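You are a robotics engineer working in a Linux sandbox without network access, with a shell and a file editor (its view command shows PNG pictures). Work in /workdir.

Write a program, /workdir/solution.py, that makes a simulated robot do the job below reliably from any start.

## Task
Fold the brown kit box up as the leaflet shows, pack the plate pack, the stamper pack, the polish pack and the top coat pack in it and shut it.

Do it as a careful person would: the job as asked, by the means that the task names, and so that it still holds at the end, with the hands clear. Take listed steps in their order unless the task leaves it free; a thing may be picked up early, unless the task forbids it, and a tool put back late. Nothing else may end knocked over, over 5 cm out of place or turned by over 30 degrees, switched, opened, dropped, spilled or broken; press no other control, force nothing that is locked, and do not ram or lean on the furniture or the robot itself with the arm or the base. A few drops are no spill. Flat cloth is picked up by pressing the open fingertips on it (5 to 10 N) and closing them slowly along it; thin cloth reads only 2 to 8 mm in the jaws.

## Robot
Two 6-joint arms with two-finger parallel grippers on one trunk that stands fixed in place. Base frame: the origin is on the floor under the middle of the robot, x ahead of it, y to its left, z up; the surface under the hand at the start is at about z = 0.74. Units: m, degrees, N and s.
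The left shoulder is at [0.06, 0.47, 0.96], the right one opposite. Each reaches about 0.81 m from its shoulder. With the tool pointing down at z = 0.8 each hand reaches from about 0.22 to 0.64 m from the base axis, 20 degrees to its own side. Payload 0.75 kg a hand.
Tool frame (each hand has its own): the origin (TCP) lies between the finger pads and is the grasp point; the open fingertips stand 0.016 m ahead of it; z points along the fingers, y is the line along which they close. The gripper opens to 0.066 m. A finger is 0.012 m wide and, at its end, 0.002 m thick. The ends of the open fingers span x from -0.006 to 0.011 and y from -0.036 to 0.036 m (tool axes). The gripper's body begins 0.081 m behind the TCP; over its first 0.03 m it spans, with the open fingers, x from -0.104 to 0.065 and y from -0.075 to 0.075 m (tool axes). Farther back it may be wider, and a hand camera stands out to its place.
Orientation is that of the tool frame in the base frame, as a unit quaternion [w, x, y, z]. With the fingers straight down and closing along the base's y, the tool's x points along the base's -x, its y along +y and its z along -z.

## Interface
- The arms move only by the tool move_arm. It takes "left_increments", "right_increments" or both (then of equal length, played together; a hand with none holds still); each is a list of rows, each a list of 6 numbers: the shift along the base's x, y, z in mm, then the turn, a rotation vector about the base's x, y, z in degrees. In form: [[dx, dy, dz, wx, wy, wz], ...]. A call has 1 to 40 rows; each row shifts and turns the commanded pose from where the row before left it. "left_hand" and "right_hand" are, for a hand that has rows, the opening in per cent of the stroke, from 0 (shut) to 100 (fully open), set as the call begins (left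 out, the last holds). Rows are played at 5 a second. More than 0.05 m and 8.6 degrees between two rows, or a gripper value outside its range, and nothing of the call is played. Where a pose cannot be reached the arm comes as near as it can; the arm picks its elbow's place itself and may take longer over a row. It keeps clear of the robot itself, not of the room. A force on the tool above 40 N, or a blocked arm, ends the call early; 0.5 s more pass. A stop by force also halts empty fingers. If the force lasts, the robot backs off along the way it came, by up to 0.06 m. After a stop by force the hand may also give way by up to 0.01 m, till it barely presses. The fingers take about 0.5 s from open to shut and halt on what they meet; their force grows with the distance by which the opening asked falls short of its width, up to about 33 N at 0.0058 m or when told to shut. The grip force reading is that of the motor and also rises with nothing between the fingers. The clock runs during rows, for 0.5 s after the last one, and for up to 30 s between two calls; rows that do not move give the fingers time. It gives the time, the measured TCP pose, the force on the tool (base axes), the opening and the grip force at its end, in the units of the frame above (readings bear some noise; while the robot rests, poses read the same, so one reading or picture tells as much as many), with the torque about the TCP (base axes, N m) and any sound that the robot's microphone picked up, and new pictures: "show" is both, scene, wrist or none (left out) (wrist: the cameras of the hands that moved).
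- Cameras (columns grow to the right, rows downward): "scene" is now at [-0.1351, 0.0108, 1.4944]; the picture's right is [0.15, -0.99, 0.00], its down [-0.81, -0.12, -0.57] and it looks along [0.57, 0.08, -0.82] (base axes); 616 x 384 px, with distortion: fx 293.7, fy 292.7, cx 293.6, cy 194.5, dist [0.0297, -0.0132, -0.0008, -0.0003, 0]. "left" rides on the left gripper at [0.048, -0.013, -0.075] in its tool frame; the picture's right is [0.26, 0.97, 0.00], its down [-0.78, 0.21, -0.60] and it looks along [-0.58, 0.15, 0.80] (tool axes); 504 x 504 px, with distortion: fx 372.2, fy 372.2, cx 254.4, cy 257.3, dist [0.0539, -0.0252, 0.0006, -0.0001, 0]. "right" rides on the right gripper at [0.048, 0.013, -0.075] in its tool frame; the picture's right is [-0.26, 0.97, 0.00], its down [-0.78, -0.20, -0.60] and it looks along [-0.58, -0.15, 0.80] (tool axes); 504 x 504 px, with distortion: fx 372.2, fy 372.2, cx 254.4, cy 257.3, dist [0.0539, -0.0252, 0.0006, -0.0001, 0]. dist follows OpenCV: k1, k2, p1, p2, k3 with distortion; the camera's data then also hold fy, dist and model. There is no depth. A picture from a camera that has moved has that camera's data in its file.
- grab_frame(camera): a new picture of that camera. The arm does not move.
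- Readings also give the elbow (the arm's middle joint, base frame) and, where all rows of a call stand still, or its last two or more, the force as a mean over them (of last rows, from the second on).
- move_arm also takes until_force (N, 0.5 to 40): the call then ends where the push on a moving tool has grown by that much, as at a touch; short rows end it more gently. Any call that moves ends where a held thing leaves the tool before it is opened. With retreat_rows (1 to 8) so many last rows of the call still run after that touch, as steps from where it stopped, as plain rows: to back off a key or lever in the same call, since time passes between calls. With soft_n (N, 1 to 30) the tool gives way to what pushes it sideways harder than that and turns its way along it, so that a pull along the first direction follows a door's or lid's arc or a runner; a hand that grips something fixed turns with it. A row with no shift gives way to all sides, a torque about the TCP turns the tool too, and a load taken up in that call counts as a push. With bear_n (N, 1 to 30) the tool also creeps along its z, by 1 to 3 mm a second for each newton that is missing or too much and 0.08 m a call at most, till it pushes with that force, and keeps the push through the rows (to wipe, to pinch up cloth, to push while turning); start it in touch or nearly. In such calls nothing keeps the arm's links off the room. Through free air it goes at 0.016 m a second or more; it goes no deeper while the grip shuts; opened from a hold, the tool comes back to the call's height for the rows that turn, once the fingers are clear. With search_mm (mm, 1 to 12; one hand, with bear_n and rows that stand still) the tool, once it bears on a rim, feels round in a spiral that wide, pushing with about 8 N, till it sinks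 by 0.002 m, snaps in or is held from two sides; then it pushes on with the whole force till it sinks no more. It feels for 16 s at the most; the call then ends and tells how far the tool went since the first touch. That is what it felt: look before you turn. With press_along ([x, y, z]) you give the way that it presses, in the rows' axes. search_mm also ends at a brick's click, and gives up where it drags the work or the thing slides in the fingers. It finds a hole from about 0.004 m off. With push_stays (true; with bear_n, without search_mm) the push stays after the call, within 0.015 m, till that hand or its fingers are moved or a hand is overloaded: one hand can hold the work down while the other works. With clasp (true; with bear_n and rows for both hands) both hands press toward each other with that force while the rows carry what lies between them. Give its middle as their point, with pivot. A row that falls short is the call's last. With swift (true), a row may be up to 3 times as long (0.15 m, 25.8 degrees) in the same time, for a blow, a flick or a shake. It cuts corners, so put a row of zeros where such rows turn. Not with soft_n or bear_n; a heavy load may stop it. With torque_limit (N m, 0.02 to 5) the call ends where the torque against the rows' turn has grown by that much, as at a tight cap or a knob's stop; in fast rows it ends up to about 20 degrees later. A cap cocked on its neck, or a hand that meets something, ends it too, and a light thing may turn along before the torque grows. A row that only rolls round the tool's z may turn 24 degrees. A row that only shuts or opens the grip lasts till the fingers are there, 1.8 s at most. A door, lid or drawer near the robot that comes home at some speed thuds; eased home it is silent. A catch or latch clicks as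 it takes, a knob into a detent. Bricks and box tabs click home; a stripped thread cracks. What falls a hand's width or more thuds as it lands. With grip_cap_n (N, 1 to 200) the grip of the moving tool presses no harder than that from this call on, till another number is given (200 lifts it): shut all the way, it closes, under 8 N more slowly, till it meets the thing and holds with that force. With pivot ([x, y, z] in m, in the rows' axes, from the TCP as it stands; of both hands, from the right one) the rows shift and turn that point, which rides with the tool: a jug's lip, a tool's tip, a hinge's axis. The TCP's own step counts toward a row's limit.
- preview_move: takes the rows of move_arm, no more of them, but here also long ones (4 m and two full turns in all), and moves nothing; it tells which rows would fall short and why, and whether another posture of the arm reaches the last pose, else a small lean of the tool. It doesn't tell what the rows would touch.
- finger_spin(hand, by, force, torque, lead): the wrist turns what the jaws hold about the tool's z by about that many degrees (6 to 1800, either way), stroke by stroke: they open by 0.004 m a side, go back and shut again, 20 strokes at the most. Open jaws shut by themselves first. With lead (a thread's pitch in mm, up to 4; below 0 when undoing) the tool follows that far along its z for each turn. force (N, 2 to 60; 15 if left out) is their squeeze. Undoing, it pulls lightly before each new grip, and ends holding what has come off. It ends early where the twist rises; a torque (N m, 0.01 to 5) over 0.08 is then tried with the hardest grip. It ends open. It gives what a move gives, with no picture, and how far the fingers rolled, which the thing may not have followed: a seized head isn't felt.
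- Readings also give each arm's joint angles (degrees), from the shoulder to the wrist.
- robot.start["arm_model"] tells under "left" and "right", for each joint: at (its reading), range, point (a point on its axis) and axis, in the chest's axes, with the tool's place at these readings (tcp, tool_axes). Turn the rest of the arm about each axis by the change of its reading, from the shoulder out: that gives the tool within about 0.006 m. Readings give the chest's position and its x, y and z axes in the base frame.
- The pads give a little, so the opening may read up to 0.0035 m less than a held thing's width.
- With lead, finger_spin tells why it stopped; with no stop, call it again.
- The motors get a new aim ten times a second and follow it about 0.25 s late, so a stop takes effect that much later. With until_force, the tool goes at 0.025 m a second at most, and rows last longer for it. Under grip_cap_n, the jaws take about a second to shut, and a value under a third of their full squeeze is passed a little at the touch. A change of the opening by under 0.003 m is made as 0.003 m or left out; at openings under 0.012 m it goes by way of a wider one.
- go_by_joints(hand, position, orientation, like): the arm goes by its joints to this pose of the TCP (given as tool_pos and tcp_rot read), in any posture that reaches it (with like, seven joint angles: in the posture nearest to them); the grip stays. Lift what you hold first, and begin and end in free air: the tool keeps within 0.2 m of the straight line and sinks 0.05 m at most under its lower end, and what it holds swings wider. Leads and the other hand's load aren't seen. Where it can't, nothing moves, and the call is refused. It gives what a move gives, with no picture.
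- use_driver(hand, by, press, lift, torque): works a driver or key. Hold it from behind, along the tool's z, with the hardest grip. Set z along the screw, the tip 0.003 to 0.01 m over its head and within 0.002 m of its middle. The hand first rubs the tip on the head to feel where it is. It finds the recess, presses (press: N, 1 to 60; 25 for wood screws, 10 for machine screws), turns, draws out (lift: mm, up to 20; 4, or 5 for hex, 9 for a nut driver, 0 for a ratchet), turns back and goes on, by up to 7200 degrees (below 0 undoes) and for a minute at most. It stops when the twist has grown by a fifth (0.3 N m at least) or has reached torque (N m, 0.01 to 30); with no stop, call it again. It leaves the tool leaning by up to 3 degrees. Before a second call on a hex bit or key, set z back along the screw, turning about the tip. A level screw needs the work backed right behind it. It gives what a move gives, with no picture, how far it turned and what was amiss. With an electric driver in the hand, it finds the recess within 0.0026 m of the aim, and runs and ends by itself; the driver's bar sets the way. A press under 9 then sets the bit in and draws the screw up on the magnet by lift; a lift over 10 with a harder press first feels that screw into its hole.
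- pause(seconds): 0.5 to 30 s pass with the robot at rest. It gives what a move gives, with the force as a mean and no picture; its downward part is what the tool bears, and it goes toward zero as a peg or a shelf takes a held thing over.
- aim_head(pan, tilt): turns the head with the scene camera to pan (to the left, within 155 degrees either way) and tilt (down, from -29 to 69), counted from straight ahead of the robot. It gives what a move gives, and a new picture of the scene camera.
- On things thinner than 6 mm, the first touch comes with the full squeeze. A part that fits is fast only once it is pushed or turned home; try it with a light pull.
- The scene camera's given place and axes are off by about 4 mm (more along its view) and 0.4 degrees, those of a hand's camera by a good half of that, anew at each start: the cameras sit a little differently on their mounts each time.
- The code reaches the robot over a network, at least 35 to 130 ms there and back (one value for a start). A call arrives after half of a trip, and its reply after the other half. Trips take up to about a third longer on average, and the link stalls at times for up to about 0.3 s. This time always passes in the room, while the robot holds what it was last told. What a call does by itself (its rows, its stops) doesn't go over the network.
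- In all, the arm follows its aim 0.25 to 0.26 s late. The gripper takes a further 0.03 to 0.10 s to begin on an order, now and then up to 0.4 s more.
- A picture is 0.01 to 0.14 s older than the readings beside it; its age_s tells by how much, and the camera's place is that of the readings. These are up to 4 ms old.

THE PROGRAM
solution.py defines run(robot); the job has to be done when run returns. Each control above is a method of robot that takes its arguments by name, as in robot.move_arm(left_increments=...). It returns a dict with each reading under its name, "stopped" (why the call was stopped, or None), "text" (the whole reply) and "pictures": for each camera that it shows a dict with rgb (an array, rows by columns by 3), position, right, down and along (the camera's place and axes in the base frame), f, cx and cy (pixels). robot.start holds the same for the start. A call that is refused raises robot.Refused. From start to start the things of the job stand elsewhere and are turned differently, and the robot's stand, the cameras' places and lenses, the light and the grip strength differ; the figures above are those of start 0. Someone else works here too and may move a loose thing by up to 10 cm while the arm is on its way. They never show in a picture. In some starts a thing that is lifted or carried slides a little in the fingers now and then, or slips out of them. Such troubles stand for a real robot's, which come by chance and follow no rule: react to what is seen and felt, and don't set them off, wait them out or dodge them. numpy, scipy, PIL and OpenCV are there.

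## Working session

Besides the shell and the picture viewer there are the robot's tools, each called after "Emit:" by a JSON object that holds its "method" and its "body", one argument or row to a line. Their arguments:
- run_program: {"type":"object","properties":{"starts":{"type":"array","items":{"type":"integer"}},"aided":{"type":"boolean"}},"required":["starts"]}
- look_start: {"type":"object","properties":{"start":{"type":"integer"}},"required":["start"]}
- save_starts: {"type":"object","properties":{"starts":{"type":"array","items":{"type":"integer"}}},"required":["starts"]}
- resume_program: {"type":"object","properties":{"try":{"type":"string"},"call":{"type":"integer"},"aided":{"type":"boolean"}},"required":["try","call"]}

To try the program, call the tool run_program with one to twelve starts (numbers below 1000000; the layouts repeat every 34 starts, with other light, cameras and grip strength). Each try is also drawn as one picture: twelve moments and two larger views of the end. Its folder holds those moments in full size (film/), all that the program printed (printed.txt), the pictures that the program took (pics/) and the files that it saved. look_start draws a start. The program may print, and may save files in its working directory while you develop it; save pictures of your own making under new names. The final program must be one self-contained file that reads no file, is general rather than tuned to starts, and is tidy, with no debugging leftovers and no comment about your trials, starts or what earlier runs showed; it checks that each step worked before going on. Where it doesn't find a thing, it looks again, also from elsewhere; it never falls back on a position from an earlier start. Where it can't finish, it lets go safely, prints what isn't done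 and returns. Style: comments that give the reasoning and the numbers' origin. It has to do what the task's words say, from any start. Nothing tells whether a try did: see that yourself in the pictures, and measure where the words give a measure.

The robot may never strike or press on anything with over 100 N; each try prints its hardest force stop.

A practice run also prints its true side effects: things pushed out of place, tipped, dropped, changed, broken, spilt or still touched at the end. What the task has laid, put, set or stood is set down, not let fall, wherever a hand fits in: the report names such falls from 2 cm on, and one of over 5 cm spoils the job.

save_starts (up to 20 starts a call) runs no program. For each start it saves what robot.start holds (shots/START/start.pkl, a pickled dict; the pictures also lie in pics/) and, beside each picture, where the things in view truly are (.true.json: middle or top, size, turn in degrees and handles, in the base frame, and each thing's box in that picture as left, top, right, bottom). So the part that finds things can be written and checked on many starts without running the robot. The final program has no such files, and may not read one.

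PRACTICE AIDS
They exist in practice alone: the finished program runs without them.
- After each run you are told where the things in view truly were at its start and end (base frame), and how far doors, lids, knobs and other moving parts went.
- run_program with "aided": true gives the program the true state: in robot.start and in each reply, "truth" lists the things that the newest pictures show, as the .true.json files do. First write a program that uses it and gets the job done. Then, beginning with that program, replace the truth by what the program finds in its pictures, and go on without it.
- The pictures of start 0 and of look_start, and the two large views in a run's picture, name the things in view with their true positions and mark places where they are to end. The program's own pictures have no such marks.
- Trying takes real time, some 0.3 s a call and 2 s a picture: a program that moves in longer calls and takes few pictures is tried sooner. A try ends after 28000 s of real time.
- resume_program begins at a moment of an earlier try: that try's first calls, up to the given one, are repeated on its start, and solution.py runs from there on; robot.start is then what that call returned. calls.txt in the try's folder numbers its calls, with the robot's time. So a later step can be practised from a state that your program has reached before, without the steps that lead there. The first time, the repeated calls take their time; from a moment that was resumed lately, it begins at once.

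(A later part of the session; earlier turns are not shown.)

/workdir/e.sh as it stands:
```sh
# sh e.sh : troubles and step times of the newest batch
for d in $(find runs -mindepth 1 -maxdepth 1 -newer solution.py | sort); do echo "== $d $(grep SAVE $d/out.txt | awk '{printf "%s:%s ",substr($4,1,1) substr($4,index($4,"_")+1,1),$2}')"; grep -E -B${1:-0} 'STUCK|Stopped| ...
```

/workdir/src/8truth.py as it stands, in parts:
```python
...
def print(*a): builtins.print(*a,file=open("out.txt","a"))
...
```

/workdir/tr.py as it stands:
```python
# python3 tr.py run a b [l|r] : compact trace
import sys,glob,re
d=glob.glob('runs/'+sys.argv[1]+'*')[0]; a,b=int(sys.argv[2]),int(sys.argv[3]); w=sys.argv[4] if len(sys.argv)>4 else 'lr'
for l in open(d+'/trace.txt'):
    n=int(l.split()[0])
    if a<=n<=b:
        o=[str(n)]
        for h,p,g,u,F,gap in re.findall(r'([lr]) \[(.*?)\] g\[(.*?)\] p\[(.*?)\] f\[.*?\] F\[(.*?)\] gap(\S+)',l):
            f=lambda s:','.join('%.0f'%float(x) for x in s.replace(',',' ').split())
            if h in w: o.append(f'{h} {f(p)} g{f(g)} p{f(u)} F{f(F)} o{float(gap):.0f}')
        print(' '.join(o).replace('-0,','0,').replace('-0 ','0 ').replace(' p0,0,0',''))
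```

Emit:
{"method": "run_program", "body": {
  "starts": [170,171,172,173,174,175,176,177,178,179,180,181],
  "aided": true
}}

```text
start 170: the program ran to its end; ended at 1745 s after 1283 calls; force stops 0; side effects: none; picture: runs/079_start170/film.png
truly, at the start (base frame, m): brown kit box middle [0.338, 0.119, 0.741], turned 4.0 degrees; plate pack middle [0.475, -0.374, 0.749], turned -14.0 degrees; brown kit box inside top [0.338, 0.121, 0.742], turned 4.0 degrees; stamper pack middle [0.29, -0.239, 0.753], turned -48.0 degrees; polish pack middle [0.557, 0.337, 0.753], turned 129.0 degrees; top coat pack middle [0.557, 0.517, 0.753], turned 156.0 degrees; brown kit box inner wall middle [0.349, -0.057, 0.741], turned to -0.0 degrees (shut 90.0, open 0.0); brown kit box wall top middle [0.347, -0.029, 0.741], turned to -0.0 degrees (shut 90.0, open 0.0); brown kit box left front ear middle [0.229, -0.009, 0.741], turned to -0.0 degrees (shut 90.0, open 0.0); brown kit box front wall middle [0.346, -0.001, 0.741], turned to -0.0 degrees (shut 90.0, open 0.0); brown kit box back wall middle [0.331, 0.24, 0.741], turned to -0.0 degrees (shut 90.0, open 0.0); brown kit box right back ear middle [0.447, 0.247, 0.741], turned to 0.0 degrees (shut 90.0, open 0.0); brown kit box lid middle [0.323, 0.357, 0.741], turned to 0.0 degrees (shut 90.0, open 0.0); brown kit box right lid wing middle [0.431, 0.367, 0.741], turned to 0.0 degrees (shut 90.0, open 0.0); brown kit box left back ear middle [0.214, 0.232, 0.741], turned to 0.0 degrees (shut 90.0, open 0.0); brown kit box left side middle [0.221, 0.112, 0.741], turned to -0.0 degrees (shut 90.0, open 0.0)
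truly, at the end (base frame, m): brown kit box middle [0.344, -0.014, 0.741], turned 1.0 degrees; plate pack middle [0.342, -0.045, 0.751], turned 1.0 degrees; brown kit box inside top [0.344, -0.013, 0.742], turned 1.0 degrees; stamper pack middle [0.291, 0.033, 0.755], turned -89.0 degrees; polish pack middle [0.388, 0.025, 0.755], turned 91.0 degrees; top coat pack middle [0.341, 0.026, 0.755], turned 91.0 degrees
truly, parts that move: brown kit box inner wall turns from 90 (shut) to 0 (open) degrees: -0 at the start, -0.2 to 106.1 on the way, 89.6 at the end; brown kit box wall top turns from 90 (shut) to 0 (open) degrees: -0 at the start, -0.3 to 102 on the way, 89.6 at the end; brown kit box left front ear turns from 90 (shut) to 0 (open) degrees: -0 at the start, -27.7 to 153.7 on the way, 89.6 at the end; brown kit box front wall turns from 90 (shut) to 0 (open) degrees: -0 at the start, -0 to 90.5 on the way, 89.5 at the end; brown kit box back wall turns from 90 (shut) to 0 (open) degrees: -0 at the start, -3.5 to 90.9 on the way, 87.8 at the end; brown kit box right back ear turns from 90 (shut) to 0 (open) degrees: 0 at the start, -27.7 to 157.6 on the way, 89.5 at the end; brown kit box lid turns from 90 (shut) to 0 (open) degrees: 0 at the start, -2.8 to 93.3 on the way, 93.3 at the end; brown kit box right lid wing turns from 90 (shut) to 0 (open) degrees: 0 at the start, 0 to 164.3 on the way, 97.7 at the end

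start 171: the program ran to its end; ended at 2107 s after 1476 calls; force stops 0; side effects: kit box lid is still touched; kit box right side is still touched; picture: runs/079_start171/film.png
truly, at the start (base frame, m): brown kit box middle [0.481, 0.132, 0.741], turned 167.0 degrees; plate pack middle [0.548, -0.4, 0.749], turned 40.0 degrees; brown kit box inside top [0.481, 0.131, 0.742], turned 167.0 degrees; stamper pack middle [0.429, -0.386, 0.753], turned -25.0 degrees; polish pack middle [0.507, 0.464, 0.753], turned -156.0 degrees; top coat pack middle [0.651, 0.375, 0.753], turned 170.0 degrees; brown kit box right lid wing middle [0.323, -0.08, 0.741], turned to 0.0 degrees (shut 90.0, open 0.0); brown kit box lid middle [0.429, -0.1, 0.741], turned to 0.0 degrees (shut 90.0, open 0.0); brown kit box lid flap middle [0.405, -0.21, 0.741], turned to 0.0 degrees (shut 90.0, open 0.0); brown kit box right back ear middle [0.341, 0.04, 0.741], turned to 0.0 degrees (shut 90.0, open 0.0); brown kit box right side middle [0.366, 0.158, 0.741], turned to 0.0 degrees (shut 90.0, open 0.0); brown kit box right front ear middle [0.393, 0.276, 0.741], turned to -0.0 degrees (shut 90.0, open 0.0); brown kit box back wall middle [0.455, 0.014, 0.741], turned to -0.0 degrees (shut 90.0, open 0.0); brown kit box front wall middle [0.507, 0.25, 0.741], turned to -0.0 degrees (shut 90.0, open 0.0); brown kit box left lid wing middle [0.534, -0.127, 0.741], turned to 0.0 degrees (shut 90.0, open 0.0); brown kit box wall top middle [0.513, 0.278, 0.741], turned to -0.0 degrees (shut 90.0, open 0.0)
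truly, at the end (base frame, m): brown kit box back wall middle [0.234, -0.549, 0.985], turned to 86.3 degrees (shut 90.0, open 0.0); brown kit box lid middle [0.257, -0.486, 0.909], turned to 75.0 degrees (shut 90.0, open 0.0); brown kit box left lid wing middle [0.34, -0.511, 0.916], turned to 98.2 degrees (shut 90.0, open 0.0); brown kit box right lid wing middle [0.174, -0.496, 0.879], turned to 93.8 degrees (shut 90.0, open 0.0); brown kit box right side middle [0.168, -0.532, 0.872], turned to 90.9 degrees (shut 90.0, open 0.0); brown kit box lid flap middle [0.283, -0.442, 0.809], turned to 6.1 degrees (shut 90.0, open 0.0); brown kit box inner wall middle [0.276, -0.531, 0.804], turned to 84.8 degrees (shut 90.0, open 0.0)
truly, parts that move: brown kit box right lid wing turns from 90 (shut) to 0 (open) degrees: 0 at the start, -0.1 to 159.1 on the way, 93.8 at the end; brown kit box lid turns from 90 (shut) to 0 (open) degrees: 0 at the start, -2.9 to 93.9 on the way, 75 at the end; brown kit box lid flap turns from 90 (shut) to 0 (open) degrees: 0 at the start, -56.7 to 114.1 on the way, 6.1 at the end; brown kit box right back ear turns from 90 (shut) to 0 (open) degrees: 0 at the start, -23.7 to 154.5 on the way, 89.5 at the end; brown kit box right side turns from 90 (shut) to 0 (open) degrees: 0 at the start, -2.5 to 147.6 on the way, 90.9 at the end; brown kit box right front ear turns from 90 (shut) to 0 (open) degrees: -0 at the start, -23.7 to 153.9 on the way, 89.6 at the end; brown kit box back wall turns from 90 (shut) to 0 (open) degrees: -0 at the start, -4.4 to 90.9 on the way, 86.3 at the end; brown kit box front wall turns from 90 (shut) to 0 (open) degrees: -0 at the start, -0 to 90.8 on the way, 89.5 at the end

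start 172: the program ran to its end; ended at 2178 s after 1573 calls; force stops 0; side effects: none; picture: runs/079_start172/film.png
truly, at the start (base frame, m): brown kit box middle [0.48, 0.026, 0.741], turned 162.0 degrees; plate pack middle [0.418, -0.348, 0.751], turned -13.0 degrees; brown kit box inside top [0.479, 0.025, 0.742], turned 162.0 degrees; stamper pack middle [0.547, -0.434, 0.753], turned 16.0 degrees; polish pack middle [0.439, 0.443, 0.753], turned -129.0 degrees; top coat pack middle [0.525, 0.33, 0.753], turned 140.0 degrees; brown kit box right side middle [0.368, 0.062, 0.741], turned to -0.0 degrees (shut 90.0, open 0.0); brown kit box right front ear middle [0.406, 0.177, 0.741], turned to -0.0 degrees (shut 90.0, open 0.0); brown kit box right lid wing middle [0.303, -0.171, 0.741], turned to -0.0 degrees (shut 90.0, open 0.0); brown kit box right back ear middle [0.332, -0.053, 0.741], turned to -0.0 degrees (shut 90.0, open 0.0); brown kit box lid middle [0.407, -0.201, 0.741], turned to 0.0 degrees (shut 90.0, open 0.0); brown kit box back wall middle [0.443, -0.089, 0.741], turned to -0.0 degrees (shut 90.0, open 0.0); brown kit box front wall middle [0.517, 0.141, 0.741], turned to -0.0 degrees (shut 90.0, open 0.0); brown kit box wall top middle [0.525, 0.168, 0.741], turned to -0.0 degrees (shut 90.0, open 0.0); brown kit box inner wall middle [0.534, 0.194, 0.741], turned to -0.0 degrees (shut 90.0, open 0.0); brown kit box lid flap middle [0.372, -0.308, 0.741], turned to -0.0 degrees (shut 90.0, open 0.0)
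truly, at the end (base frame, m): top coat pack middle [0.376, 0.055, 0.755], turned 89.0 degrees
truly, parts that move: brown kit box right side turns from 90 (shut) to 0 (open) degrees: -0 at the start, -21.6 to 148.9 on the way, 90.2 at the end; brown kit box right front ear turns from 90 (shut) to 0 (open) degrees: -0 at the start, -27.6 to 148.4 on the way, 89.6 at the end; brown kit box right lid wing turns from 90 (shut) to 0 (open) degrees: -0 at the start, -0 to 159.7 on the way, 95.2 at the end; brown kit box right back ear turns from 90 (shut) to 0 (open) degrees: -0 at the start, -27.6 to 157.7 on the way, 90.9 at the end; brown kit box lid turns from 90 (shut) to 0 (open) degrees: 0 at the start, -2.8 to 92.7 on the way, 92.7 at the end; brown kit box back wall turns from 90 (shut) to 0 (open) degrees: -0 at the start, -3.5 to 90.7 on the way, 87.8 at the end; brown kit box front wall turns from 90 (shut) to 0 (open) degrees: -0 at the start, -0 to 90.5 on the way, 89.5 at the end; brown kit box wall top turns from 90 (shut) to 0 (open) degrees: -0 at the start, -0 to 100.4 on the way, 88 at the end

start 173: the program ran to its end; ended at 1661 s after 1266 calls; force stops 0; side effects: none; picture: runs/079_start173/film.png
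truly, at the start (base frame, m): brown kit box middle [0.416, 0.059, 0.741], turned 163.0 degrees; plate pack middle [0.347, -0.395, 0.749], turned 107.0 degrees; brown kit box inside top [0.416, 0.057, 0.742], turned 163.0 degrees; stamper pack middle [0.579, -0.411, 0.753], turned -32.0 degrees; polish pack middle [0.581, 0.299, 0.753], turned -165.0 degrees; top coat pack middle [0.437, 0.38, 0.753], turned 15.0 degrees; brown kit box right side middle [0.304, 0.093, 0.741], turned to 0.0 degrees (shut 90.0, open 0.0); brown kit box lid middle [0.346, -0.169, 0.741], turned to 0.0 degrees (shut 90.0, open 0.0); brown kit box right front ear middle [0.34, 0.209, 0.741], turned to -0.0 degrees (shut 90.0, open 0.0); brown kit box right lid wing middle [0.242, -0.141, 0.741], turned to 0.0 degrees (shut 90.0, open 0.0); brown kit box back wall middle [0.381, -0.057, 0.741], turned to -0.0 degrees (shut 90.0, open 0.0); brown kit box front wall middle [0.451, 0.174, 0.741], turned to -0.0 degrees (shut 90.0, open 0.0); brown kit box right back ear middle [0.269, -0.022, 0.741], turned to 0.0 degrees (shut 90.0, open 0.0); brown kit box wall top middle [0.46, 0.201, 0.741], turned to -0.0 degrees (shut 90.0, open 0.0); brown kit box lid flap middle [0.313, -0.277, 0.741], turned to 0.0 degrees (shut 90.0, open 0.0); brown kit box left lid wing middle [0.449, -0.204, 0.741], turned to 0.0 degrees (shut 90.0, open 0.0)
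truly, at the end (base frame, m): top coat pack middle [0.351, 0.054, 0.755], turned -92.0 degrees
truly, parts that move: brown kit box right side turns from 90 (shut) to 0 (open) degrees: 0 at the start, 0 to 147 on the way, 91.3 at the end; brown kit box lid turns from 90 (shut) to 0 (open) degrees: 0 at the start, -2.2 to 93.9 on the way, 93.9 at the end; brown kit box right front ear turns from 90 (shut) to 0 (open) degrees: -0 at the start, -22.3 to 150.3 on the way, 89.6 at the end; brown kit box right lid wing turns from 90 (shut) to 0 (open) degrees: 0 at the start, 0 to 158.9 on the way, 94.7 at the end; brown kit box back wall turns from 90 (shut) to 0 (open) degrees: -0 at the start, -3.6 to 90.9 on the way, 87.8 at the end; brown kit box front wall turns from 90 (shut) to 0 (open) degrees: -0 at the start, -0 to 90.5 on the way, 89.5 at the end; brown kit box right back ear turns from 90 (shut) to 0 (open) degrees: 0 at the start, -22.3 to 158 on the way, 89.6 at the end; brown kit box wall top turns from 90 (shut) to 0 (open) degrees: -0 at the start, -0.1 to 102.8 on the way, 88.7 at the end

start 174: the program ran to its end; ended at 1792 s after 1351 calls; force stops 0; side effects: none; picture: runs/079_start174/film.png
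truly, at the start (base frame, m): brown kit box middle [0.409, -0.076, 0.741], turned -158.0 degrees; plate pack middle [0.387, -0.535, 0.749], turned 148.0 degrees; brown kit box inside top [0.409, -0.078, 0.742], turned -158.0 degrees; stamper pack middle [0.639, -0.447, 0.753], turned 159.0 degrees; polish pack middle [0.434, 0.301, 0.753], turned -157.0 degrees; top coat pack middle [0.459, 0.427, 0.753], turned -143.0 degrees; brown kit box right back ear middle [0.347, -0.232, 0.741], turned to 0.0 degrees (shut 90.0, open 0.0); brown kit box back wall middle [0.455, -0.188, 0.741], turned to -0.0 degrees (shut 90.0, open 0.0); brown kit box right side middle [0.301, -0.121, 0.741], turned to 0.0 degrees (shut 90.0, open 0.0); brown kit box right lid wing middle [0.401, -0.341, 0.741], turned to 0.0 degrees (shut 90.0, open 0.0); brown kit box inner wall middle [0.341, 0.087, 0.741], turned to -0.0 degrees (shut 90.0, open 0.0); brown kit box lid middle [0.499, -0.296, 0.741], turned to 0.0 degrees (shut 90.0, open 0.0); brown kit box wall top middle [0.352, 0.061, 0.741], turned to -0.0 degrees (shut 90.0, open 0.0); brown kit box front wall middle [0.363, 0.035, 0.741], turned to -0.0 degrees (shut 90.0, open 0.0); brown kit box right front ear middle [0.255, -0.009, 0.741], turned to -0.0 degrees (shut 90.0, open 0.0); brown kit box left back ear middle [0.563, -0.143, 0.741], turned to 0.0 degrees (shut 90.0, open 0.0)
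truly, at the end (base frame, m): top coat pack middle [0.356, 0.04, 0.755], turned 88.0 degrees
truly, parts that move: brown kit box right back ear turns from 90 (shut) to 0 (open) degrees: 0 at the start, -27.7 to 158.7 on the way, 89.5 at the end; brown kit box back wall turns from 90 (shut) to 0 (open) degrees: -0 at the start, -3.7 to 91 on the way, 87.8 at the end; brown kit box right side turns from 90 (shut) to 0 (open) degrees: 0 at the start, 0 to 149.5 on the way, 90.7 at the end; brown kit box right lid wing turns from 90 (shut) to 0 (open) degrees: 0 at the start, 0 to 169.8 on the way, 101.6 at the end; brown kit box inner wall turns from 90 (shut) to 0 (open) degrees: -0 at the start, -0 to 105.2 on the way, 89.9 at the end; brown kit box lid turns from 90 (shut) to 0 (open) degrees: 0 at the start, -2.3 to 93.4 on the way, 93.4 at the end; brown kit box wall top turns from 90 (shut) to 0 (open) degrees: -0 at the start, -0.1 to 100 on the way, 89.3 at the end; brown kit box front wall turns from 90 (shut) to 0 (open) degrees: -0 at the start, -0 to 90.5 on the way, 89.5 at the end

start 175: the program ran to its end; ended at 1198 s after 1191 calls; force stops 0; side effects: plate pack was let fall 3 cm into its place; picture: runs/079_start175/film.png
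truly, at the start (base frame, m): brown kit box middle [0.418, 0.061, 0.741], turned 143.0 degrees; plate pack middle [0.309, -0.388, 0.749], turned -119.0 degrees; brown kit box inside top [0.417, 0.06, 0.742], turned 143.0 degrees; stamper pack middle [0.476, -0.414, 0.753], turned 65.0 degrees; polish pack middle [0.433, 0.381, 0.753], turned -107.0 degrees; top coat pack middle [0.304, 0.322, 0.753], turned -123.0 degrees; brown kit box lid middle [0.275, -0.13, 0.741], turned to 0.0 degrees (shut 90.0, open 0.0); brown kit box back wall middle [0.345, -0.036, 0.741], turned to -0.0 degrees (shut 90.0, open 0.0); brown kit box left lid wing middle [0.36, -0.198, 0.741], turned to 0.0 degrees (shut 90.0, open 0.0); brown kit box right side middle [0.324, 0.131, 0.741], turned to 0.0 degrees (shut 90.0, open 0.0); brown kit box left back ear middle [0.439, -0.105, 0.741], turned to 0.0 degrees (shut 90.0, open 0.0); brown kit box right front ear middle [0.397, 0.228, 0.741], turned to -0.0 degrees (shut 90.0, open 0.0); brown kit box right lid wing middle [0.186, -0.068, 0.741], turned to 0.0 degrees (shut 90.0, open 0.0); brown kit box right back ear middle [0.252, 0.034, 0.741], turned to 0.0 degrees (shut 90.0, open 0.0); brown kit box lid flap middle [0.208, -0.22, 0.741], turned to 0.0 degrees (shut 90.0, open 0.0); brown kit box front wall middle [0.49, 0.157, 0.741], turned to -0.0 degrees (shut 90.0, open 0.0)
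truly, at the end (base frame, m): brown kit box middle [0.418, 0.061, 0.741], turned 143.0 degrees; plate pack middle [0.313, -0.445, 0.749], turned -141.0 degrees; brown kit box inside top [0.417, 0.06, 0.742], turned 143.0 degrees; stamper pack middle [0.429, -0.536, 0.753], turned 0.0 degrees; polish pack middle [0.464, 0.548, 0.753], turned -180.0 degrees; top coat pack middle [0.323, 0.546, 0.753], turned -179.0 degrees; brown kit box lid flap middle [0.208, -0.22, 0.741], turned to 0.0 degrees (shut 90.0, open 0.0); brown kit box left lid wing middle [0.36, -0.198, 0.741], turned to 0.0 degrees (shut 90.0, open 0.0); brown kit box right front ear middle [0.397, 0.228, 0.741], turned to -0.0 degrees (shut 90.0, open 0.0)
truly, parts that move: brown kit box lid turns from 90 (shut) to 0 (open) degrees: 0 at the start, 0 to 0 on the way, 0 at the end; brown kit box back wall turns from 90 (shut) to 0 (open) degrees: -0 at the start, -0 to -0 on the way, -0 at the end; brown kit box left lid wing turns from 90 (shut) to 0 (open) degrees: 0 at the start, 0 to 0 on the way, 0 at the end; brown kit box right side turns from 90 (shut) to 0 (open) degrees: 0 at the start, 0 to 0 on the way, 0 at the end; brown kit box left back ear turns from 90 (shut) to 0 (open) degrees: 0 at the start, 0 to 0 on the way, 0 at the end; brown kit box right front ear turns from 90 (shut) to 0 (open) degrees: -0 at the start, -0 to -0 on the way, -0 at the end; brown kit box right lid wing turns from 90 (shut) to 0 (open) degrees: 0 at the start, 0 to 0 on the way, 0 at the end; brown kit box right back ear turns from 90 (shut) to 0 (open) degrees: 0 at the start, 0 to 0 on the way, 0 at the end

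start 176: the program ran to its end; ended at 1993 s after 1539 calls; force stops 0; side effects: none; picture: runs/079_start176/film.png
truly, at the start (base frame, m): brown kit box middle [0.452, 0.07, 0.741], turned 176.0 degrees; plate pack middle [0.5, -0.42, 0.749], turned 10.0 degrees; brown kit box inside top [0.452, 0.069, 0.742], turned 176.0 degrees; stamper pack middle [0.34, -0.271, 0.755], turned 136.0 degrees; polish pack middle [0.663, 0.323, 0.753], turned 82.0 degrees; top coat pack middle [0.383, 0.379, 0.753], turned -170.0 degrees; brown kit box right back ear middle [0.328, -0.042, 0.741], turned to 0.0 degrees (shut 90.0, open 0.0); brown kit box right lid wing middle [0.327, -0.164, 0.741], turned to 0.0 degrees (shut 90.0, open 0.0); brown kit box back wall middle [0.444, -0.051, 0.741], turned to 0.0 degrees (shut 90.0, open 0.0); brown kit box lid middle [0.436, -0.167, 0.741], turned to -0.0 degrees (shut 90.0, open 0.0); brown kit box right front ear middle [0.344, 0.199, 0.741], turned to 0.0 degrees (shut 90.0, open 0.0); brown kit box right side middle [0.336, 0.078, 0.741], turned to 0.0 degrees (shut 90.0, open 0.0); brown kit box wall top middle [0.463, 0.218, 0.741], turned to -0.0 degrees (shut 90.0, open 0.0); brown kit box front wall middle [0.461, 0.19, 0.741], turned to -0.0 degrees (shut 90.0, open 0.0); brown kit box inner wall middle [0.465, 0.246, 0.741], turned to 0.0 degrees (shut 90.0, open 0.0); brown kit box lid flap middle [0.428, -0.28, 0.741], turned to -0.0 degrees (shut 90.0, open 0.0)
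truly, at the end (base frame, m): 
truly, parts that move: brown kit box right back ear turns from 90 (shut) to 0 (open) degrees: 0 at the start, -28 to 156.3 on the way, 89.5 at the end; brown kit box right lid wing turns from 90 (shut) to 0 (open) degrees: 0 at the start, 0 to 161.3 on the way, 95.8 at the end; brown kit box back wall turns from 90 (shut) to 0 (open) degrees: 0 at the start, -3.8 to 91 on the way, 87.7 at the end; brown kit box lid turns from 90 (shut) to 0 (open) degrees: -0 at the start, -2.4 to 91.6 on the way, 91.5 at the end; brown kit box right front ear turns from 90 (shut) to 0 (open) degrees: 0 at the start, -28.1 to 150.4 on the way, 89.6 at the end; brown kit box right side turns from 90 (shut) to 0 (open) degrees: 0 at the start, 0 to 150.2 on the way, 91.2 at the end; brown kit box wall top turns from 90 (shut) to 0 (open) degrees: -0 at the start, -0.1 to 102.6 on the way, 88.7 at the end; brown kit box front wall turns from 90 (shut) to 0 (open) degrees: -0 at the start, -0 to 90.5 on the way, 89.5 at the end

start 177: the program ran to its end; ended at 1912 s after 1444 calls; force stops 0; side effects: none; picture: runs/079_start177/film.png
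truly, at the start (base frame, m): brown kit box middle [0.353, 0.097, 0.741], turned 170.0 degrees; plate pack middle [0.299, -0.27, 0.751], turned -101.0 degrees; brown kit box inside top [0.353, 0.096, 0.742], turned 170.0 degrees; stamper pack middle [0.52, -0.369, 0.753], turned -13.0 degrees; polish pack middle [0.292, 0.452, 0.753], turned 125.0 degrees; top coat pack middle [0.498, 0.574, 0.753], turned -98.0 degrees; brown kit box inner wall middle [0.383, 0.272, 0.741], turned to -0.0 degrees (shut 90.0, open 0.0); brown kit box wall top middle [0.379, 0.244, 0.741], turned to -0.0 degrees (shut 90.0, open 0.0); brown kit box front wall middle [0.374, 0.216, 0.741], turned to -0.0 degrees (shut 90.0, open 0.0); brown kit box back wall middle [0.332, -0.022, 0.741], turned to -0.0 degrees (shut 90.0, open 0.0); brown kit box right back ear middle [0.217, -0.001, 0.741], turned to 0.0 degrees (shut 90.0, open 0.0); brown kit box right front ear middle [0.259, 0.237, 0.741], turned to -0.0 degrees (shut 90.0, open 0.0); brown kit box left front ear middle [0.489, 0.197, 0.741], turned to -0.0 degrees (shut 90.0, open 0.0); brown kit box lid middle [0.312, -0.137, 0.741], turned to -0.0 degrees (shut 90.0, open 0.0); brown kit box right lid wing middle [0.205, -0.122, 0.741], turned to 0.0 degrees (shut 90.0, open 0.0); brown kit box right side middle [0.238, 0.118, 0.741], turned to -0.0 degrees (shut 90.0, open 0.0)
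truly, at the end (base frame, m): top coat pack middle [0.348, 0.055, 0.755], turned 91.0 degrees
truly, parts that move: brown kit box inner wall turns from 90 (shut) to 0 (open) degrees: -0 at the start, -0 to 106 on the way, 88.8 at the end; brown kit box wall top turns from 90 (shut) to 0 (open) degrees: -0 at the start, -0.1 to 102.7 on the way, 90.5 at the end; brown kit box front wall turns from 90 (shut) to 0 (open) degrees: -0 at the start, -0 to 90.5 on the way, 89.5 at the end; brown kit box back wall turns from 90 (shut) to 0 (open) degrees: -0 at the start, -3.9 to 90.9 on the way, 87.8 at the end; brown kit box right back ear turns from 90 (shut) to 0 (open) degrees: 0 at the start, -27.7 to 154.3 on the way, 89.5 at the end; brown kit box right front ear turns from 90 (shut) to 0 (open) degrees: -0 at the start, -27.7 to 152.3 on the way, 89.6 at the end; brown kit box left front ear turns from 90 (shut) to 0 (open) degrees: -0 at the start, -28.6 to 151.4 on the way, 89.6 at the end; brown kit box lid turns from 90 (shut) to 0 (open) degrees: -0 at the start, -2.4 to 93.7 on the way, 93.7 at the end

start 178: the program ran to its end; ended at 1960 s after 1436 calls; force stops 0; side effects: none; picture: runs/079_start178/film.png
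truly, at the start (base frame, m): brown kit box middle [0.405, -0.005, 0.741], turned 168.0 degrees; plate pack middle [0.509, -0.352, 0.75], turned -180.0 degrees; brown kit box inside top [0.405, -0.006, 0.742], turned 168.0 degrees; stamper pack middle [0.364, -0.327, 0.755], turned 160.0 degrees; polish pack middle [0.44, 0.286, 0.753], turned 135.0 degrees; top coat pack middle [0.375, 0.421, 0.753], turned -165.0 degrees; brown kit box right front ear middle [0.315, 0.138, 0.741], turned to -0.0 degrees (shut 90.0, open 0.0); brown kit box inner wall middle [0.441, 0.169, 0.741], turned to -0.0 degrees (shut 90.0, open 0.0); brown kit box wall top middle [0.435, 0.141, 0.741], turned to -0.0 degrees (shut 90.0, open 0.0); brown kit box front wall middle [0.43, 0.114, 0.741], turned to -0.0 degrees (shut 90.0, open 0.0); brown kit box back wall middle [0.381, -0.123, 0.741], turned to 0.0 degrees (shut 90.0, open 0.0); brown kit box right back ear middle [0.267, -0.099, 0.741], turned to 0.0 degrees (shut 90.0, open 0.0); brown kit box lid middle [0.358, -0.238, 0.741], turned to -0.0 degrees (shut 90.0, open 0.0); brown kit box right side middle [0.291, 0.019, 0.741], turned to -0.0 degrees (shut 90.0, open 0.0); brown kit box right lid wing middle [0.251, -0.22, 0.741], turned to 0.0 degrees (shut 90.0, open 0.0); brown kit box left front ear middle [0.544, 0.091, 0.741], turned to 0.0 degrees (shut 90.0, open 0.0)
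truly, at the end (base frame, m): top coat pack middle [0.345, 0.043, 0.755], turned 89.0 degrees
truly, parts that move: brown kit box right front ear turns from 90 (shut) to 0 (open) degrees: -0 at the start, -25.2 to 151.6 on the way, 89.6 at the end; brown kit box inner wall turns from 90 (shut) to 0 (open) degrees: -0 at the start, -0.2 to 106.3 on the way, 90 at the end; brown kit box wall top turns from 90 (shut) to 0 (open) degrees: -0 at the start, -0.1 to 99.9 on the way, 89.2 at the end; brown kit box front wall turns from 90 (shut) to 0 (open) degrees: -0 at the start, -0 to 90.5 on the way, 89.5 at the end; brown kit box back wall turns from 90 (shut) to 0 (open) degrees: 0 at the start, -3.6 to 91 on the way, 88.3 at the end; brown kit box right back ear turns from 90 (shut) to 0 (open) degrees: 0 at the start, -25.2 to 156.6 on the way, 89.6 at the end; brown kit box lid turns from 90 (shut) to 0 (open) degrees: -0 at the start, -3.6 to 93.1 on the way, 93.1 at the end; brown kit box right side turns from 90 (shut) to 0 (open) degrees: -0 at the start, -0.1 to 148.1 on the way, 91.2 at the end

start 179: the program ran to its end; ended at 1976 s after 1548 calls; force stops 1, the hardest at 40 N; side effects: none; picture: runs/079_start179/film.png
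truly, at the start (base frame, m): brown kit box middle [0.486, 0.043, 0.741], turned -177.0 degrees; plate pack middle [0.361, -0.506, 0.749], turned 158.0 degrees; brown kit box inside top [0.486, 0.042, 0.742], turned -177.0 degrees; stamper pack middle [0.479, -0.411, 0.753], turned -88.0 degrees; polish pack middle [0.488, 0.409, 0.753], turned 167.0 degrees; top coat pack middle [0.348, 0.293, 0.753], turned -112.0 degrees; brown kit box right front ear middle [0.363, 0.158, 0.741], turned to -0.0 degrees (shut 90.0, open 0.0); brown kit box right side middle [0.369, 0.037, 0.741], turned to 0.0 degrees (shut 90.0, open 0.0); brown kit box front wall middle [0.479, 0.164, 0.741], turned to -0.0 degrees (shut 90.0, open 0.0); brown kit box right back ear middle [0.376, -0.083, 0.741], turned to 0.0 degrees (shut 90.0, open 0.0); brown kit box wall top middle [0.478, 0.192, 0.741], turned to -0.0 degrees (shut 90.0, open 0.0); brown kit box inner wall middle [0.476, 0.22, 0.741], turned to -0.0 degrees (shut 90.0, open 0.0); brown kit box right lid wing middle [0.391, -0.204, 0.741], turned to 0.0 degrees (shut 90.0, open 0.0); brown kit box back wall middle [0.493, -0.077, 0.741], turned to -0.0 degrees (shut 90.0, open 0.0); brown kit box lid middle [0.499, -0.194, 0.741], turned to 0.0 degrees (shut 90.0, open 0.0); brown kit box left front ear middle [0.596, 0.171, 0.741], turned to -0.0 degrees (shut 90.0, open 0.0)
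truly, at the end (base frame, m): top coat pack middle [0.349, 0.048, 0.755], turned -91.0 degrees
truly, parts that move: brown kit box right front ear turns from 90 (shut) to 0 (open) degrees: -0 at the start, -23.2 to 152 on the way, 89.6 at the end; brown kit box right side turns from 90 (shut) to 0 (open) degrees: 0 at the start, 0 to 147.4 on the way, 90.7 at the end; brown kit box front wall turns from 90 (shut) to 0 (open) degrees: -0 at the start, -0 to 90.5 on the way, 89.5 at the end; brown kit box right back ear turns from 90 (shut) to 0 (open) degrees: 0 at the start, -23.2 to 161 on the way, 89.5 at the end; brown kit box wall top turns from 90 (shut) to 0 (open) degrees: -0 at the start, -0.1 to 102.9 on the way, 89.1 at the end; brown kit box inner wall turns from 90 (shut) to 0 (open) degrees: -0 at the start, -0 to 105.9 on the way, 90.1 at the end; brown kit box right lid wing turns from 90 (shut) to 0 (open) degrees: 0 at the start, 0 to 159.6 on the way, 94.7 at the end; brown kit box back wall turns from 90 (shut) to 0 (open) degrees: -0 at the start, -3.9 to 91 on the way, 87.8 at the end

start 180: the program ran to its end; ended at 2220 s after 1741 calls; force stops 2, the hardest at 40 N; side effects: none; picture: runs/079_start180/film.png
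truly, at the start (base frame, m): brown kit box middle [0.431, -0.082, 0.741], turned 175.0 degrees; plate pack middle [0.462, -0.415, 0.751], turned 34.0 degrees; brown kit box inside top [0.43, -0.083, 0.742], turned 175.0 degrees; stamper pack middle [0.592, -0.418, 0.753], turned 147.0 degrees; polish pack middle [0.511, 0.394, 0.753], turned 73.0 degrees; top coat pack middle [0.467, 0.303, 0.753], turned 5.0 degrees; brown kit box lid middle [0.41, -0.319, 0.741], turned to -0.0 degrees (shut 90.0, open 0.0); brown kit box back wall middle [0.42, -0.202, 0.741], turned to -0.0 degrees (shut 90.0, open 0.0); brown kit box right lid wing middle [0.302, -0.314, 0.741], turned to 0.0 degrees (shut 90.0, open 0.0); brown kit box left lid wing middle [0.518, -0.332, 0.741], turned to 0.0 degrees (shut 90.0, open 0.0); brown kit box right back ear middle [0.304, -0.192, 0.741], turned to 0.0 degrees (shut 90.0, open 0.0); brown kit box left back ear middle [0.537, -0.212, 0.741], turned to 0.0 degrees (shut 90.0, open 0.0); brown kit box right front ear middle [0.325, 0.049, 0.741], turned to -0.0 degrees (shut 90.0, open 0.0); brown kit box lid flap middle [0.4, -0.432, 0.741], turned to -0.0 degrees (shut 90.0, open 0.0); brown kit box right side middle [0.314, -0.072, 0.741], turned to -0.0 degrees (shut 90.0, open 0.0); brown kit box wall top middle [0.443, 0.066, 0.741], turned to -0.0 degrees (shut 90.0, open 0.0)
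truly, at the end (base frame, m): top coat pack middle [0.352, 0.05, 0.755], turned -91.0 degrees
truly, parts that move: brown kit box lid turns from 90 (shut) to 0 (open) degrees: -0 at the start, -2.1 to 93.5 on the way, 93.5 at the end; brown kit box back wall turns from 90 (shut) to 0 (open) degrees: -0 at the start, -3.7 to 90.9 on the way, 87.8 at the end; brown kit box right lid wing turns from 90 (shut) to 0 (open) degrees: 0 at the start, 0 to 172 on the way, 102.9 at the end; brown kit box left lid wing turns from 90 (shut) to 0 (open) degrees: 0 at the start, 0 to 158 on the way, 93.5 at the end; brown kit box right back ear turns from 90 (shut) to 0 (open) degrees: 0 at the start, -27.7 to 154.9 on the way, 89.5 at the end; brown kit box left back ear turns from 90 (shut) to 0 (open) degrees: 0 at the start, -27.7 to 157.4 on the way, 89.6 at the end; brown kit box right front ear turns from 90 (shut) to 0 (open) degrees: -0 at the start, -27.7 to 148.5 on the way, 89.6 at the end; brown kit box lid flap turns from 90 (shut) to 0 (open) degrees: -0 at the start, -23.6 to 117.2 on the way, 109.4 at the end

start 181: the program ran to its end; ended at 1857 s after 1333 calls; force stops 0; side effects: none; picture: runs/079_start181/film.png
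truly, at the start (base frame, m): brown kit box middle [0.437, -0.027, 0.741], turned 179.0 degrees; plate pack middle [0.512, -0.409, 0.751], turned -52.0 degrees; brown kit box inside top [0.437, -0.028, 0.742], turned 179.0 degrees; stamper pack middle [0.666, -0.313, 0.753], turned 113.0 degrees; polish pack middle [0.4, 0.354, 0.753], turned 47.0 degrees; top coat pack middle [0.511, 0.458, 0.753], turned -8.0 degrees; brown kit box right back ear middle [0.318, -0.145, 0.741], turned to 0.0 degrees (shut 90.0, open 0.0); brown kit box right side middle [0.32, -0.025, 0.741], turned to -0.0 degrees (shut 90.0, open 0.0); brown kit box back wall middle [0.435, -0.148, 0.741], turned to -0.0 degrees (shut 90.0, open 0.0); brown kit box right lid wing middle [0.325, -0.267, 0.741], turned to -0.0 degrees (shut 90.0, open 0.0); brown kit box lid middle [0.433, -0.265, 0.741], turned to 0.0 degrees (shut 90.0, open 0.0); brown kit box right front ear middle [0.322, 0.096, 0.741], turned to -0.0 degrees (shut 90.0, open 0.0); brown kit box inner wall middle [0.44, 0.15, 0.741], turned to -0.0 degrees (shut 90.0, open 0.0); brown kit box wall top middle [0.44, 0.122, 0.741], turned to -0.0 degrees (shut 90.0, open 0.0); brown kit box front wall middle [0.439, 0.094, 0.741], turned to -0.0 degrees (shut 90.0, open 0.0); brown kit box left back ear middle [0.552, -0.149, 0.741], turned to 0.0 degrees (shut 90.0, open 0.0)
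truly, at the end (base frame, m): top coat pack middle [0.377, 0.057, 0.755], turned -91.0 degrees
truly, parts that move: brown kit box right back ear turns from 90 (shut) to 0 (open) degrees: 0 at the start, -24.6 to 152.8 on the way, 89.6 at the end; brown kit box right side turns from 90 (shut) to 0 (open) degrees: -0 at the start, -13.7 to 147.9 on the way, 89.2 at the end; brown kit box back wall turns from 90 (shut) to 0 (open) degrees: -0 at the start, -4 to 90.6 on the way, 89.7 at the end; brown kit box right lid wing turns from 90 (shut) to 0 (open) degrees: -0 at the start, -0 to 158.1 on the way, 94.3 at the end; brown kit box lid turns from 90 (shut) to 0 (open) degrees: 0 at the start, -2.7 to 91.7 on the way, 91.7 at the end; brown kit box right front ear turns from 90 (shut) to 0 (open) degrees: -0 at the start, -24.7 to 148.9 on the way, 89.6 at the end; brown kit box inner wall turns from 90 (shut) to 0 (open) degrees: -0 at the start, -0 to 106.4 on the way, 90.1 at the end; brown kit box wall top turns from 90 (shut) to 0 (open) degrees: -0 at the start, -0.1 to 99.8 on the way, 89.1 at the end
```

```bash
cd /workdir; sh e.sh 2>&1 | cut -c1-170 | grep -v "^--" | head -70; sed -n '/SAVE pack_all/,$p' runs/079_start171/out.txt | cut -c1-170
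```

```text
== runs/079_start170 fb:38s ct:167s ss:239s fs:321s ns:441s fe:558s fw:728s be:898s bw:1151s nw:1219s fw:1306s ff:1352s ct:1396s pa:1600s ss:1745s 
== runs/079_start171 fb:39s ct:210s ss:290s fs:370s ns:475s fe:600s fw:803s be:1088s bw:1294s nw:1377s fw:1468s ff:1512s ct:1552s pa:1766s 
STUCK the inner wall does not go down
STUCK a back ear is not between the fingers
STUCK the lid sprang open again
STUCK the lid sprang open again
STUCK the box is not in sight
STUCK the box is not in sight
Stopped, since the box is not in sight. Not done: shutting the box.
== runs/079_start172 fb:38s ct:240s ss:316s fs:411s ns:899s fe:1023s fw:1153s be:1333s bw:1553s nw:1636s fw:1726s ff:1771s ct:1821s pa:2028s ss:2178s 
STUCK the near side would not come up
== runs/079_start173 fb:37s ct:197s ss:278s fs:357s ns:457s fe:572s fw:691s be:832s bw:1067s nw:1144s fw:1242s ff:1285s ct:1326s pa:1523s ss:1660s 
== runs/079_start174 fb:36s ct:205s ss:270s fs:345s ns:459s fe:577s fw:688s be:856s bw:1059s nw:1219s fw:1355s ff:1406s ct:1443s pa:1662s ss:1792s 
== runs/079_start175 fb:36s 
STUCK the plate pack could not be set aside
STUCK the plate pack could not be set aside
STUCK the plate pack could not be set aside
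STUCK the plate pack could not be set aside
Stopped, since the plate pack could not be set aside. Not done: making room, squaring the box, the far side, the near side, the front ears, the front 
== runs/079_start176 fb:37s ct:218s ss:292s fs:371s ns:473s fe:599s fw:717s be:880s bw:1316s nw:1380s fw:1470s ff:1543s ct:1603s pa:1795s ss:1993s 
STUCK the flap does not go in
== runs/079_start177 fb:38s ct:162s ss:213s fs:289s ns:535s fe:656s fw:786s be:944s bw:1298s nw:1372s fw:1509s ff:1552s ct:1596s pa:1785s ss:1912s 
== runs/079_start178 fb:38s ct:201s ss:283s fs:368s ns:475s fe:598s fw:726s be:896s bw:1308s nw:1381s fw:1470s ff:1512s ct:1565s pa:1822s ss:1960s 
641 moved? 0.82 0.408 0.010 -5 
STUCK the box has been moved
== runs/079_start179 fb:37s ct:378s ss:466s fs:549s ns:652s fe:771s fw:898s be:1055s bw:1316s nw:1388s fw:1568s ff:1609s ct:1645s pa:1843s ss:1976s 
STUCK the plate pack could not be set aside
    888 stopped in row 2 (left hand): the force on the tool passed its limit at 40 N (the readings are from after the stop); the commanded pose is now
STUCK the arm fell short (stopped in row 2 (left hand): the force on the tool passed its limit at 40 N (the readings are from after the stop); the com
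== runs/079_start180 fb:36s ct:186s ss:253s fs:330s ns:428s fe:547s fw:670s be:837s bw:1371s nw:1671s fw:1793s ff:1837s ct:1888s pa:2093s ss:2220s 
    807 stopped in row 2 (left hand): the force on the tool passed its limit at 40 N (the readings are from after the stop); the commanded pose is now
STUCK the arm fell short (stopped in row 2 (left hand): the force on the tool passed its limit at 40 N (the readings are from after the stop); the com
    949 stopped in row 2 (left hand): the force on the tool passed its limit at 40 N (the readings are from after the stop); the commanded pose is now
STUCK the arm fell short (stopped in row 2 (left hand): the force on the tool passed its limit at 40 N (the readings are from after the stop); the com
STUCK the near wing would not come up
== runs/079_start181 fb:39s ct:219s ss:283s fs:369s ns:480s fe:605s fw:728s be:907s bw:1143s nw:1213s fw:1357s ff:1436s ct:1484s pa:1709s ss:1857s 
1279 1766s SAVE pack_all 
1280 shapes [39. 35. 30. 17. 20. 23.] lid=2/-1 | 372 14 1 / 372 14 1
    bear 1307 left 13 -18 [ 0.7 -1.4  4.1]
1315 measured lid lid=0/-1? | 377 16 0 / 373 13 0
1322 creased front=90/90 lid=0/17 flap=70/72 | 377 16 0 / 375 18 0
1332 measured lid front=90 lid=4/5? flap=70/67 | 376 17 0 / 371 14 0
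1339 creased front=90/90 lid=4/36 | 376 17 0 / 373 18 0
1347 measured lid front=90 lid=15/13 | 376 17 0 / 370 13 0
1350 measured back back=72/74 lid=38/30 | 375 17 0 / 370 13 0
1354 corner [  5.9 102.5  29.7] front=90/90 back=72/91 lid=38/54 flap=70/49 | 375 17 0 / 375 20 0
1362 at -46 113 [-0.9 -1.4] front=90 lid=38/73 flap=70/40 | 375 17 0 / 377 26 0
1365 at -42 100 [ 6.3 -1.1] lid=38/81 fbe=90 nbe=90 | 375 17 0 / 377 18 1
1367 at -45 79 [6.2 1.1] lid=38/88 flap=70/31
1369 at -48 66 [7.8 0.4] flap=70/21
1372 at -45 53 [5.7 4.7] back=72/88 lid=38/93 flap=70/-43 | 375 17 0 / 378 46 -1
1379 shapes [10.  8.  7. 28. 30. 26.] back=86? lid=65/72? flap=70/-5 | 384 58 6 / 378 46 -1
STUCK the lid sprang open again
1380 stuck  | 380 57 8 / 378 46 -1
1387 shapes [10.  8.  8. 28. 30. 26.]  | 392 62 11 / 378 46 -1
1388 shapes [-2. -1.  1. 28. 31. 26.]  | 388 58 9 / 378 46 -1
1395 corner [ 1.4 98.4 26.4] lid=65/70 | 378 62 14 / 371 66 2
1403 at -46 113 [-0.1 -0.1] lid=65/81
1406 at -42 100 [4.8 1.1] back=86/88? lid=65/83
1408 at -45 79 [4.4 0.1] lid=65/89
1410 at -48 66 [ 3.2 -1.5] 
1413 at -45 53 [2.4 3.3] lid=65/93 flap=70/-50
1420 shapes [ 6.  3.  3. 27. 29. 25.] back=86? lid=65/72? flap=70/-5 | 380 110 17 / 368 87 2
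STUCK the lid sprang open again
1421 stuck  | 368 107 20 / 368 87 2
1428 shapes [ 8.  6.  5. 27. 29. 25.]  | 380 102 14 / 368 87 2
1429 shapes [-1. -1.  2. 27. 29. 25.]  | 380 102 13 / 368 87 2
1436 corner [12.6 99.  53. ] back=86/91 lid=65/89 | 367 105 18 / 368 101 5
1444 at -46 113 [ 1.1 -0.5] 
1447 at -42 100 [7.3 1.1] 
1449 at -45 79 [5.4 0.3] 
1451 at -48 66 [ 3.8 -0.7] 
1454 at -45 53 [2.7 4.7] flap=70/27
STUCK the box is not in sight
1462 stuck back=89/86 lid=90/73 flap=70/6
STUCK the box is not in sight
1470 stuck lid=90/75
Stopped, since the box is not in sight. Not done: shutting the box.
```

```bash
cd /workdir && ls runs/079_start171/pics/*_scene.png | xargs -n1 basename | sort -n | tail -42 | tr '\n' ' '; tail -1 runs/079_start171/calls.txt; python3 tr.py 079_start171 1300 1312 l; python3 tr.py 079_start171 1348 1372
```

```text
1314_scene.png 1315_scene.png 1316_scene.png 1318_scene.png 1323_scene.png 1327_scene.png 1353_scene.png 1360_scene.png 1370_scene.png 1377_scene.png 1385_scene.png 1388_scene.png 1392_scene.png 1400_scene.png 1403_scene.png 1405_scene.png 1407_scene.png 1410_scene.png 1417_scene.png 1418_scene.png 1425_scene.png 1426_scene.png 1433_scene.png 1441_scene.png 1444_scene.png 1446_scene.png 1448_scene.png 1451_scene.png 1458_scene.png 1459_scene.png 1466_scene.png 1467_scene.png 1474_scene.png 1482_scene.png 1485_scene.png 1487_scene.png 1489_scene.png 1492_scene.png 1499_scene.png 1500_scene.png 1507_scene.png 1508_scene.png 1476 2106.8 s move_arm
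1300 l 372,115,791 g0,-6,3 p0,0,-18 F0,0,8 o66
1301 l 372,115,790 g0,-6,3 p0,0,-18 F1,-3,13 o66
1302 l 372,116,790 g0,-6,3 p0,0,-18 F0,0,5 o66
1303 l 372,115,790 g0,-6,3 p0,0,-18 F3,-3,11 o66
1304 l 371,116,789 g1,-7,4 p0,0,-18 F2,0,4 o66
1305 l 371,116,789 g1,-7,4 p0,0,-18 F3,-4,10 o66
1306 l 369,118,788 g3,-9,6 p0,0,-18 F0,3,3 o66
1307 l 364,122,779 g8,-13,14 p0,0,-18 F1,-1,4 o66
1308 l 362,120,778 g10,-11,15 p0,-1,-18 F0,1,3 o66
1309 l 362,120,778 g10,-11,16 p0,-1,-18 F1,0,3 o66
1310 l 361,120,777 g10,-11,16 p0,-1,-18 F0,0,3 o66
1312 l 361,120,777 g11,-11,16 p0,-1,-18 F0,1,3 o66
1348 l 359,122,774 g13,-12,19 p0,-1,-18 F0,1,1 o66 r 379,-342,760 g-2,1,0 F-6,1,6 o0
1349 l 359,121,774 g13,-12,19 p0,-1,-18 F0,1,2 o66 r 376,-89,820 g1,1,0 F-5,-6,5 o0
1351 l 359,121,774 g13,-12,19 p0,-1,-18 F0,0,0 o66 r 376,-72,817 g0,0,-2 F-6,-6,6 o0
1352 l 360,122,774 g12,-13,19 p0,-1,-18 F0,1,0 o66 r 378,-89,769 g-2,0,-4 F-4,-7,0 o66
1353 l 362,125,774 g10,-16,19 p0,-1,-18 F1,3,1 o66 r 382,-86,770 g-6,4,-5 p0,0,-1 F-9,-15,11 o66
1355 l 374,167,820 g0,0,0 F7,-7,-4 o66 r 381,-81,767 g-5,0,-2 p0,0,-1 F-2,-3,3 o66
1356 l 376,167,921 g-2,0,-3 F1,0,-4 o66 r 381,-81,767 g-5,0,-2 p0,0,-1 F-1,-2,4 o66
1357 l 375,76,916 g-1,-3,2 F-8,9,-1 o66 r 380,-81,766 g-4,0,-1 p0,0,-1 F-1,-4,4 o66
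1358 l 374,74,918 g0,-1,0 F-6,7,-1 o66 r 380,-81,766 g-4,0,-1 p0,0,-1 F-2,-3,5 o66
1359 l 373,74,883 g1,-3,2 F-1,1,4 o66 r 378,-79,766 g-2,-2,-1 p0,0,-1 F-1,-2,3 o66
1360 l 372,83,865 g3,0,1 F7,-9,-2 o66 r 378,-79,765 g-2,-2,0 p0,0,-1 F-2,-2,3 o66
1361 l 371,96,845 g4,-1,1 F0,-2,4 o66 r 378,-80,765 g-2,-2,0 p0,0,-1 F-2,-1,3 o66
1363 l 372,90,844 g3,-1,1 F9,-8,-3 o40 r 377,-80,765 g-2,-2,0 p0,0,-1 F1,0,3 o66
1364 l 366,70,830 g8,6,1 p0,-2,0 F0,-2,4 o37 r 376,-78,765 g0,-4,0 p0,1,-1 F2,1,2 o66
1366 l 366,73,810 g8,6,-1 p0,-2,-1 F1,-2,5 o37 r 376,-78,765 g0,-4,0 p0,1,-1 F2,1,2 o66
1368 l 368,76,802 g7,8,0 p0,-1,-2 F-6,6,4 o37 r 375,-77,765 g0,-4,0 p0,1,-1 F1,0,3 o66
1370 l 371,91,800 g3,6,-1 p0,0,-2 F-6,6,4 o63 r 374,-79,764 g2,-2,1 p0,0,-1 F0,-1,1 o66
1371 l 371,89,795 g3,6,-5 p0,0,-2 F-7,5,10 o64 r 374,-79,764 g2,-2,1 p0,0,-1 F0,-1,0 o66
```

```bash
cd /workdir && cat > t30.py <<'E'
# holds on the wall top: tip height at landing, lowest while held, slide along y (outward +)
import glob,re,sys,numpy as np
for d in sorted(sum((glob.glob('runs/'+a+'*') for a in sys.argv[1:]),[])):
    ev={'l':[],'r':[]}; cur={'l':[],'r':[]}
    for l in open(d+'/trace.txt'):
        for h,p,g,pu in re.findall(r'([lr]) \[([^\]]*)\] g\[([^\]]*)\] p\[([^\]]*)\]',l):
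            p,g,pu=(np.array(x.split(),float) for x in(p,g,pu))
            if pu[2]<-5 and (cur[h] or 786<p[2]<800 and abs(p[1])>60 and abs(p[1])<170 and 340<p[0]<430): cur[h].append((int(l.split()[0]),p,g))
            else:
                if len(cur[h])>8: ev[h].append(cur[h])
                cur[h]=[]
    o=d[5:]
    for h in 'lr':
        for e in ev[h]:
            s=1 if h=='l' else -1; z=np.array([x[1][2] for x in e])-740; gy=np.array([-s*x[2][1] for x in e])
            o+=' | %d%s z%.0f..%.0f out %.0f,%.0f'%(e[0][0],h,z[0],z.min(),gy[0],gy[:12].max())
    print(o)
E
python3 t30.py 077 079
```

```text
077_start112
077_start115 | 551l z56..54 out 2,6 | 1189l z56..55 out -0,2
077_start117 | 616l z54..52 out 4,8 | 1245l z54..52 out 1,4
077_start119 | 604l z56..56 out 3,5 | 1128l z54..53 out 3,4
077_start120 | 625l z56..54 out 2,6 | 1211l z54..52 out 2,4
077_start121 | 798l z54..52 out 3,6 | 1517l z53..51 out 2,4
077_start123 | 688l z54..51 out 3,6 | 1309l z53..50 out 1,7
077_start124 | 544l z54..52 out 4,7 | 1139l z53..52 out 1,3
077_start125 | 611l z56..55 out 1,3 | 1311l z54..52 out 1,3
077_start128 | 591l z55..55 out 3,5 | 1209l z53..52 out 2,4
077_start132 | 565l z52..38 out 5,8 | 1089l z54..52 out 0,4
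077_start134 | 663l z56..54 out 2,6 | 1311l z54..50 out 1,6
079_start170 | 598r z56..55 out 1,3 | 1213r z53..51 out 0,4
079_start171 | 639l z53..35 out -0,15 | 723l z56..54 out 2,6 | 1293l z53..34 out 4,7
079_start172 | 907l z55..55 out 4,6 | 1497l z54..52 out 1,5
079_start173 | 581l z55..55 out 2,4 | 1198l z53..51 out 2,6
079_start174 | 589l z54..50 out 4,8 | 1282l z53..51 out 3,6
079_start175
079_start176 | 601l z54..53 out 2,4 | 1426l z54..52 out 1,3
079_start177 | 633l z56..53 out 1,4 | 1383l z54..53 out -1,1
079_start178 | 583l z53..43 out 6,10 | 1371l z54..52 out 1,4
079_start179 | 794l z54..51 out 4,8 | 1481l z54..52 out 1,3
079_start180 | 582l z56..55 out 3,4 | 1675l z54..52 out 1,3
079_start181 | 584l z56..54 out 1,4 | 1260l z54..52 out 2,4
```

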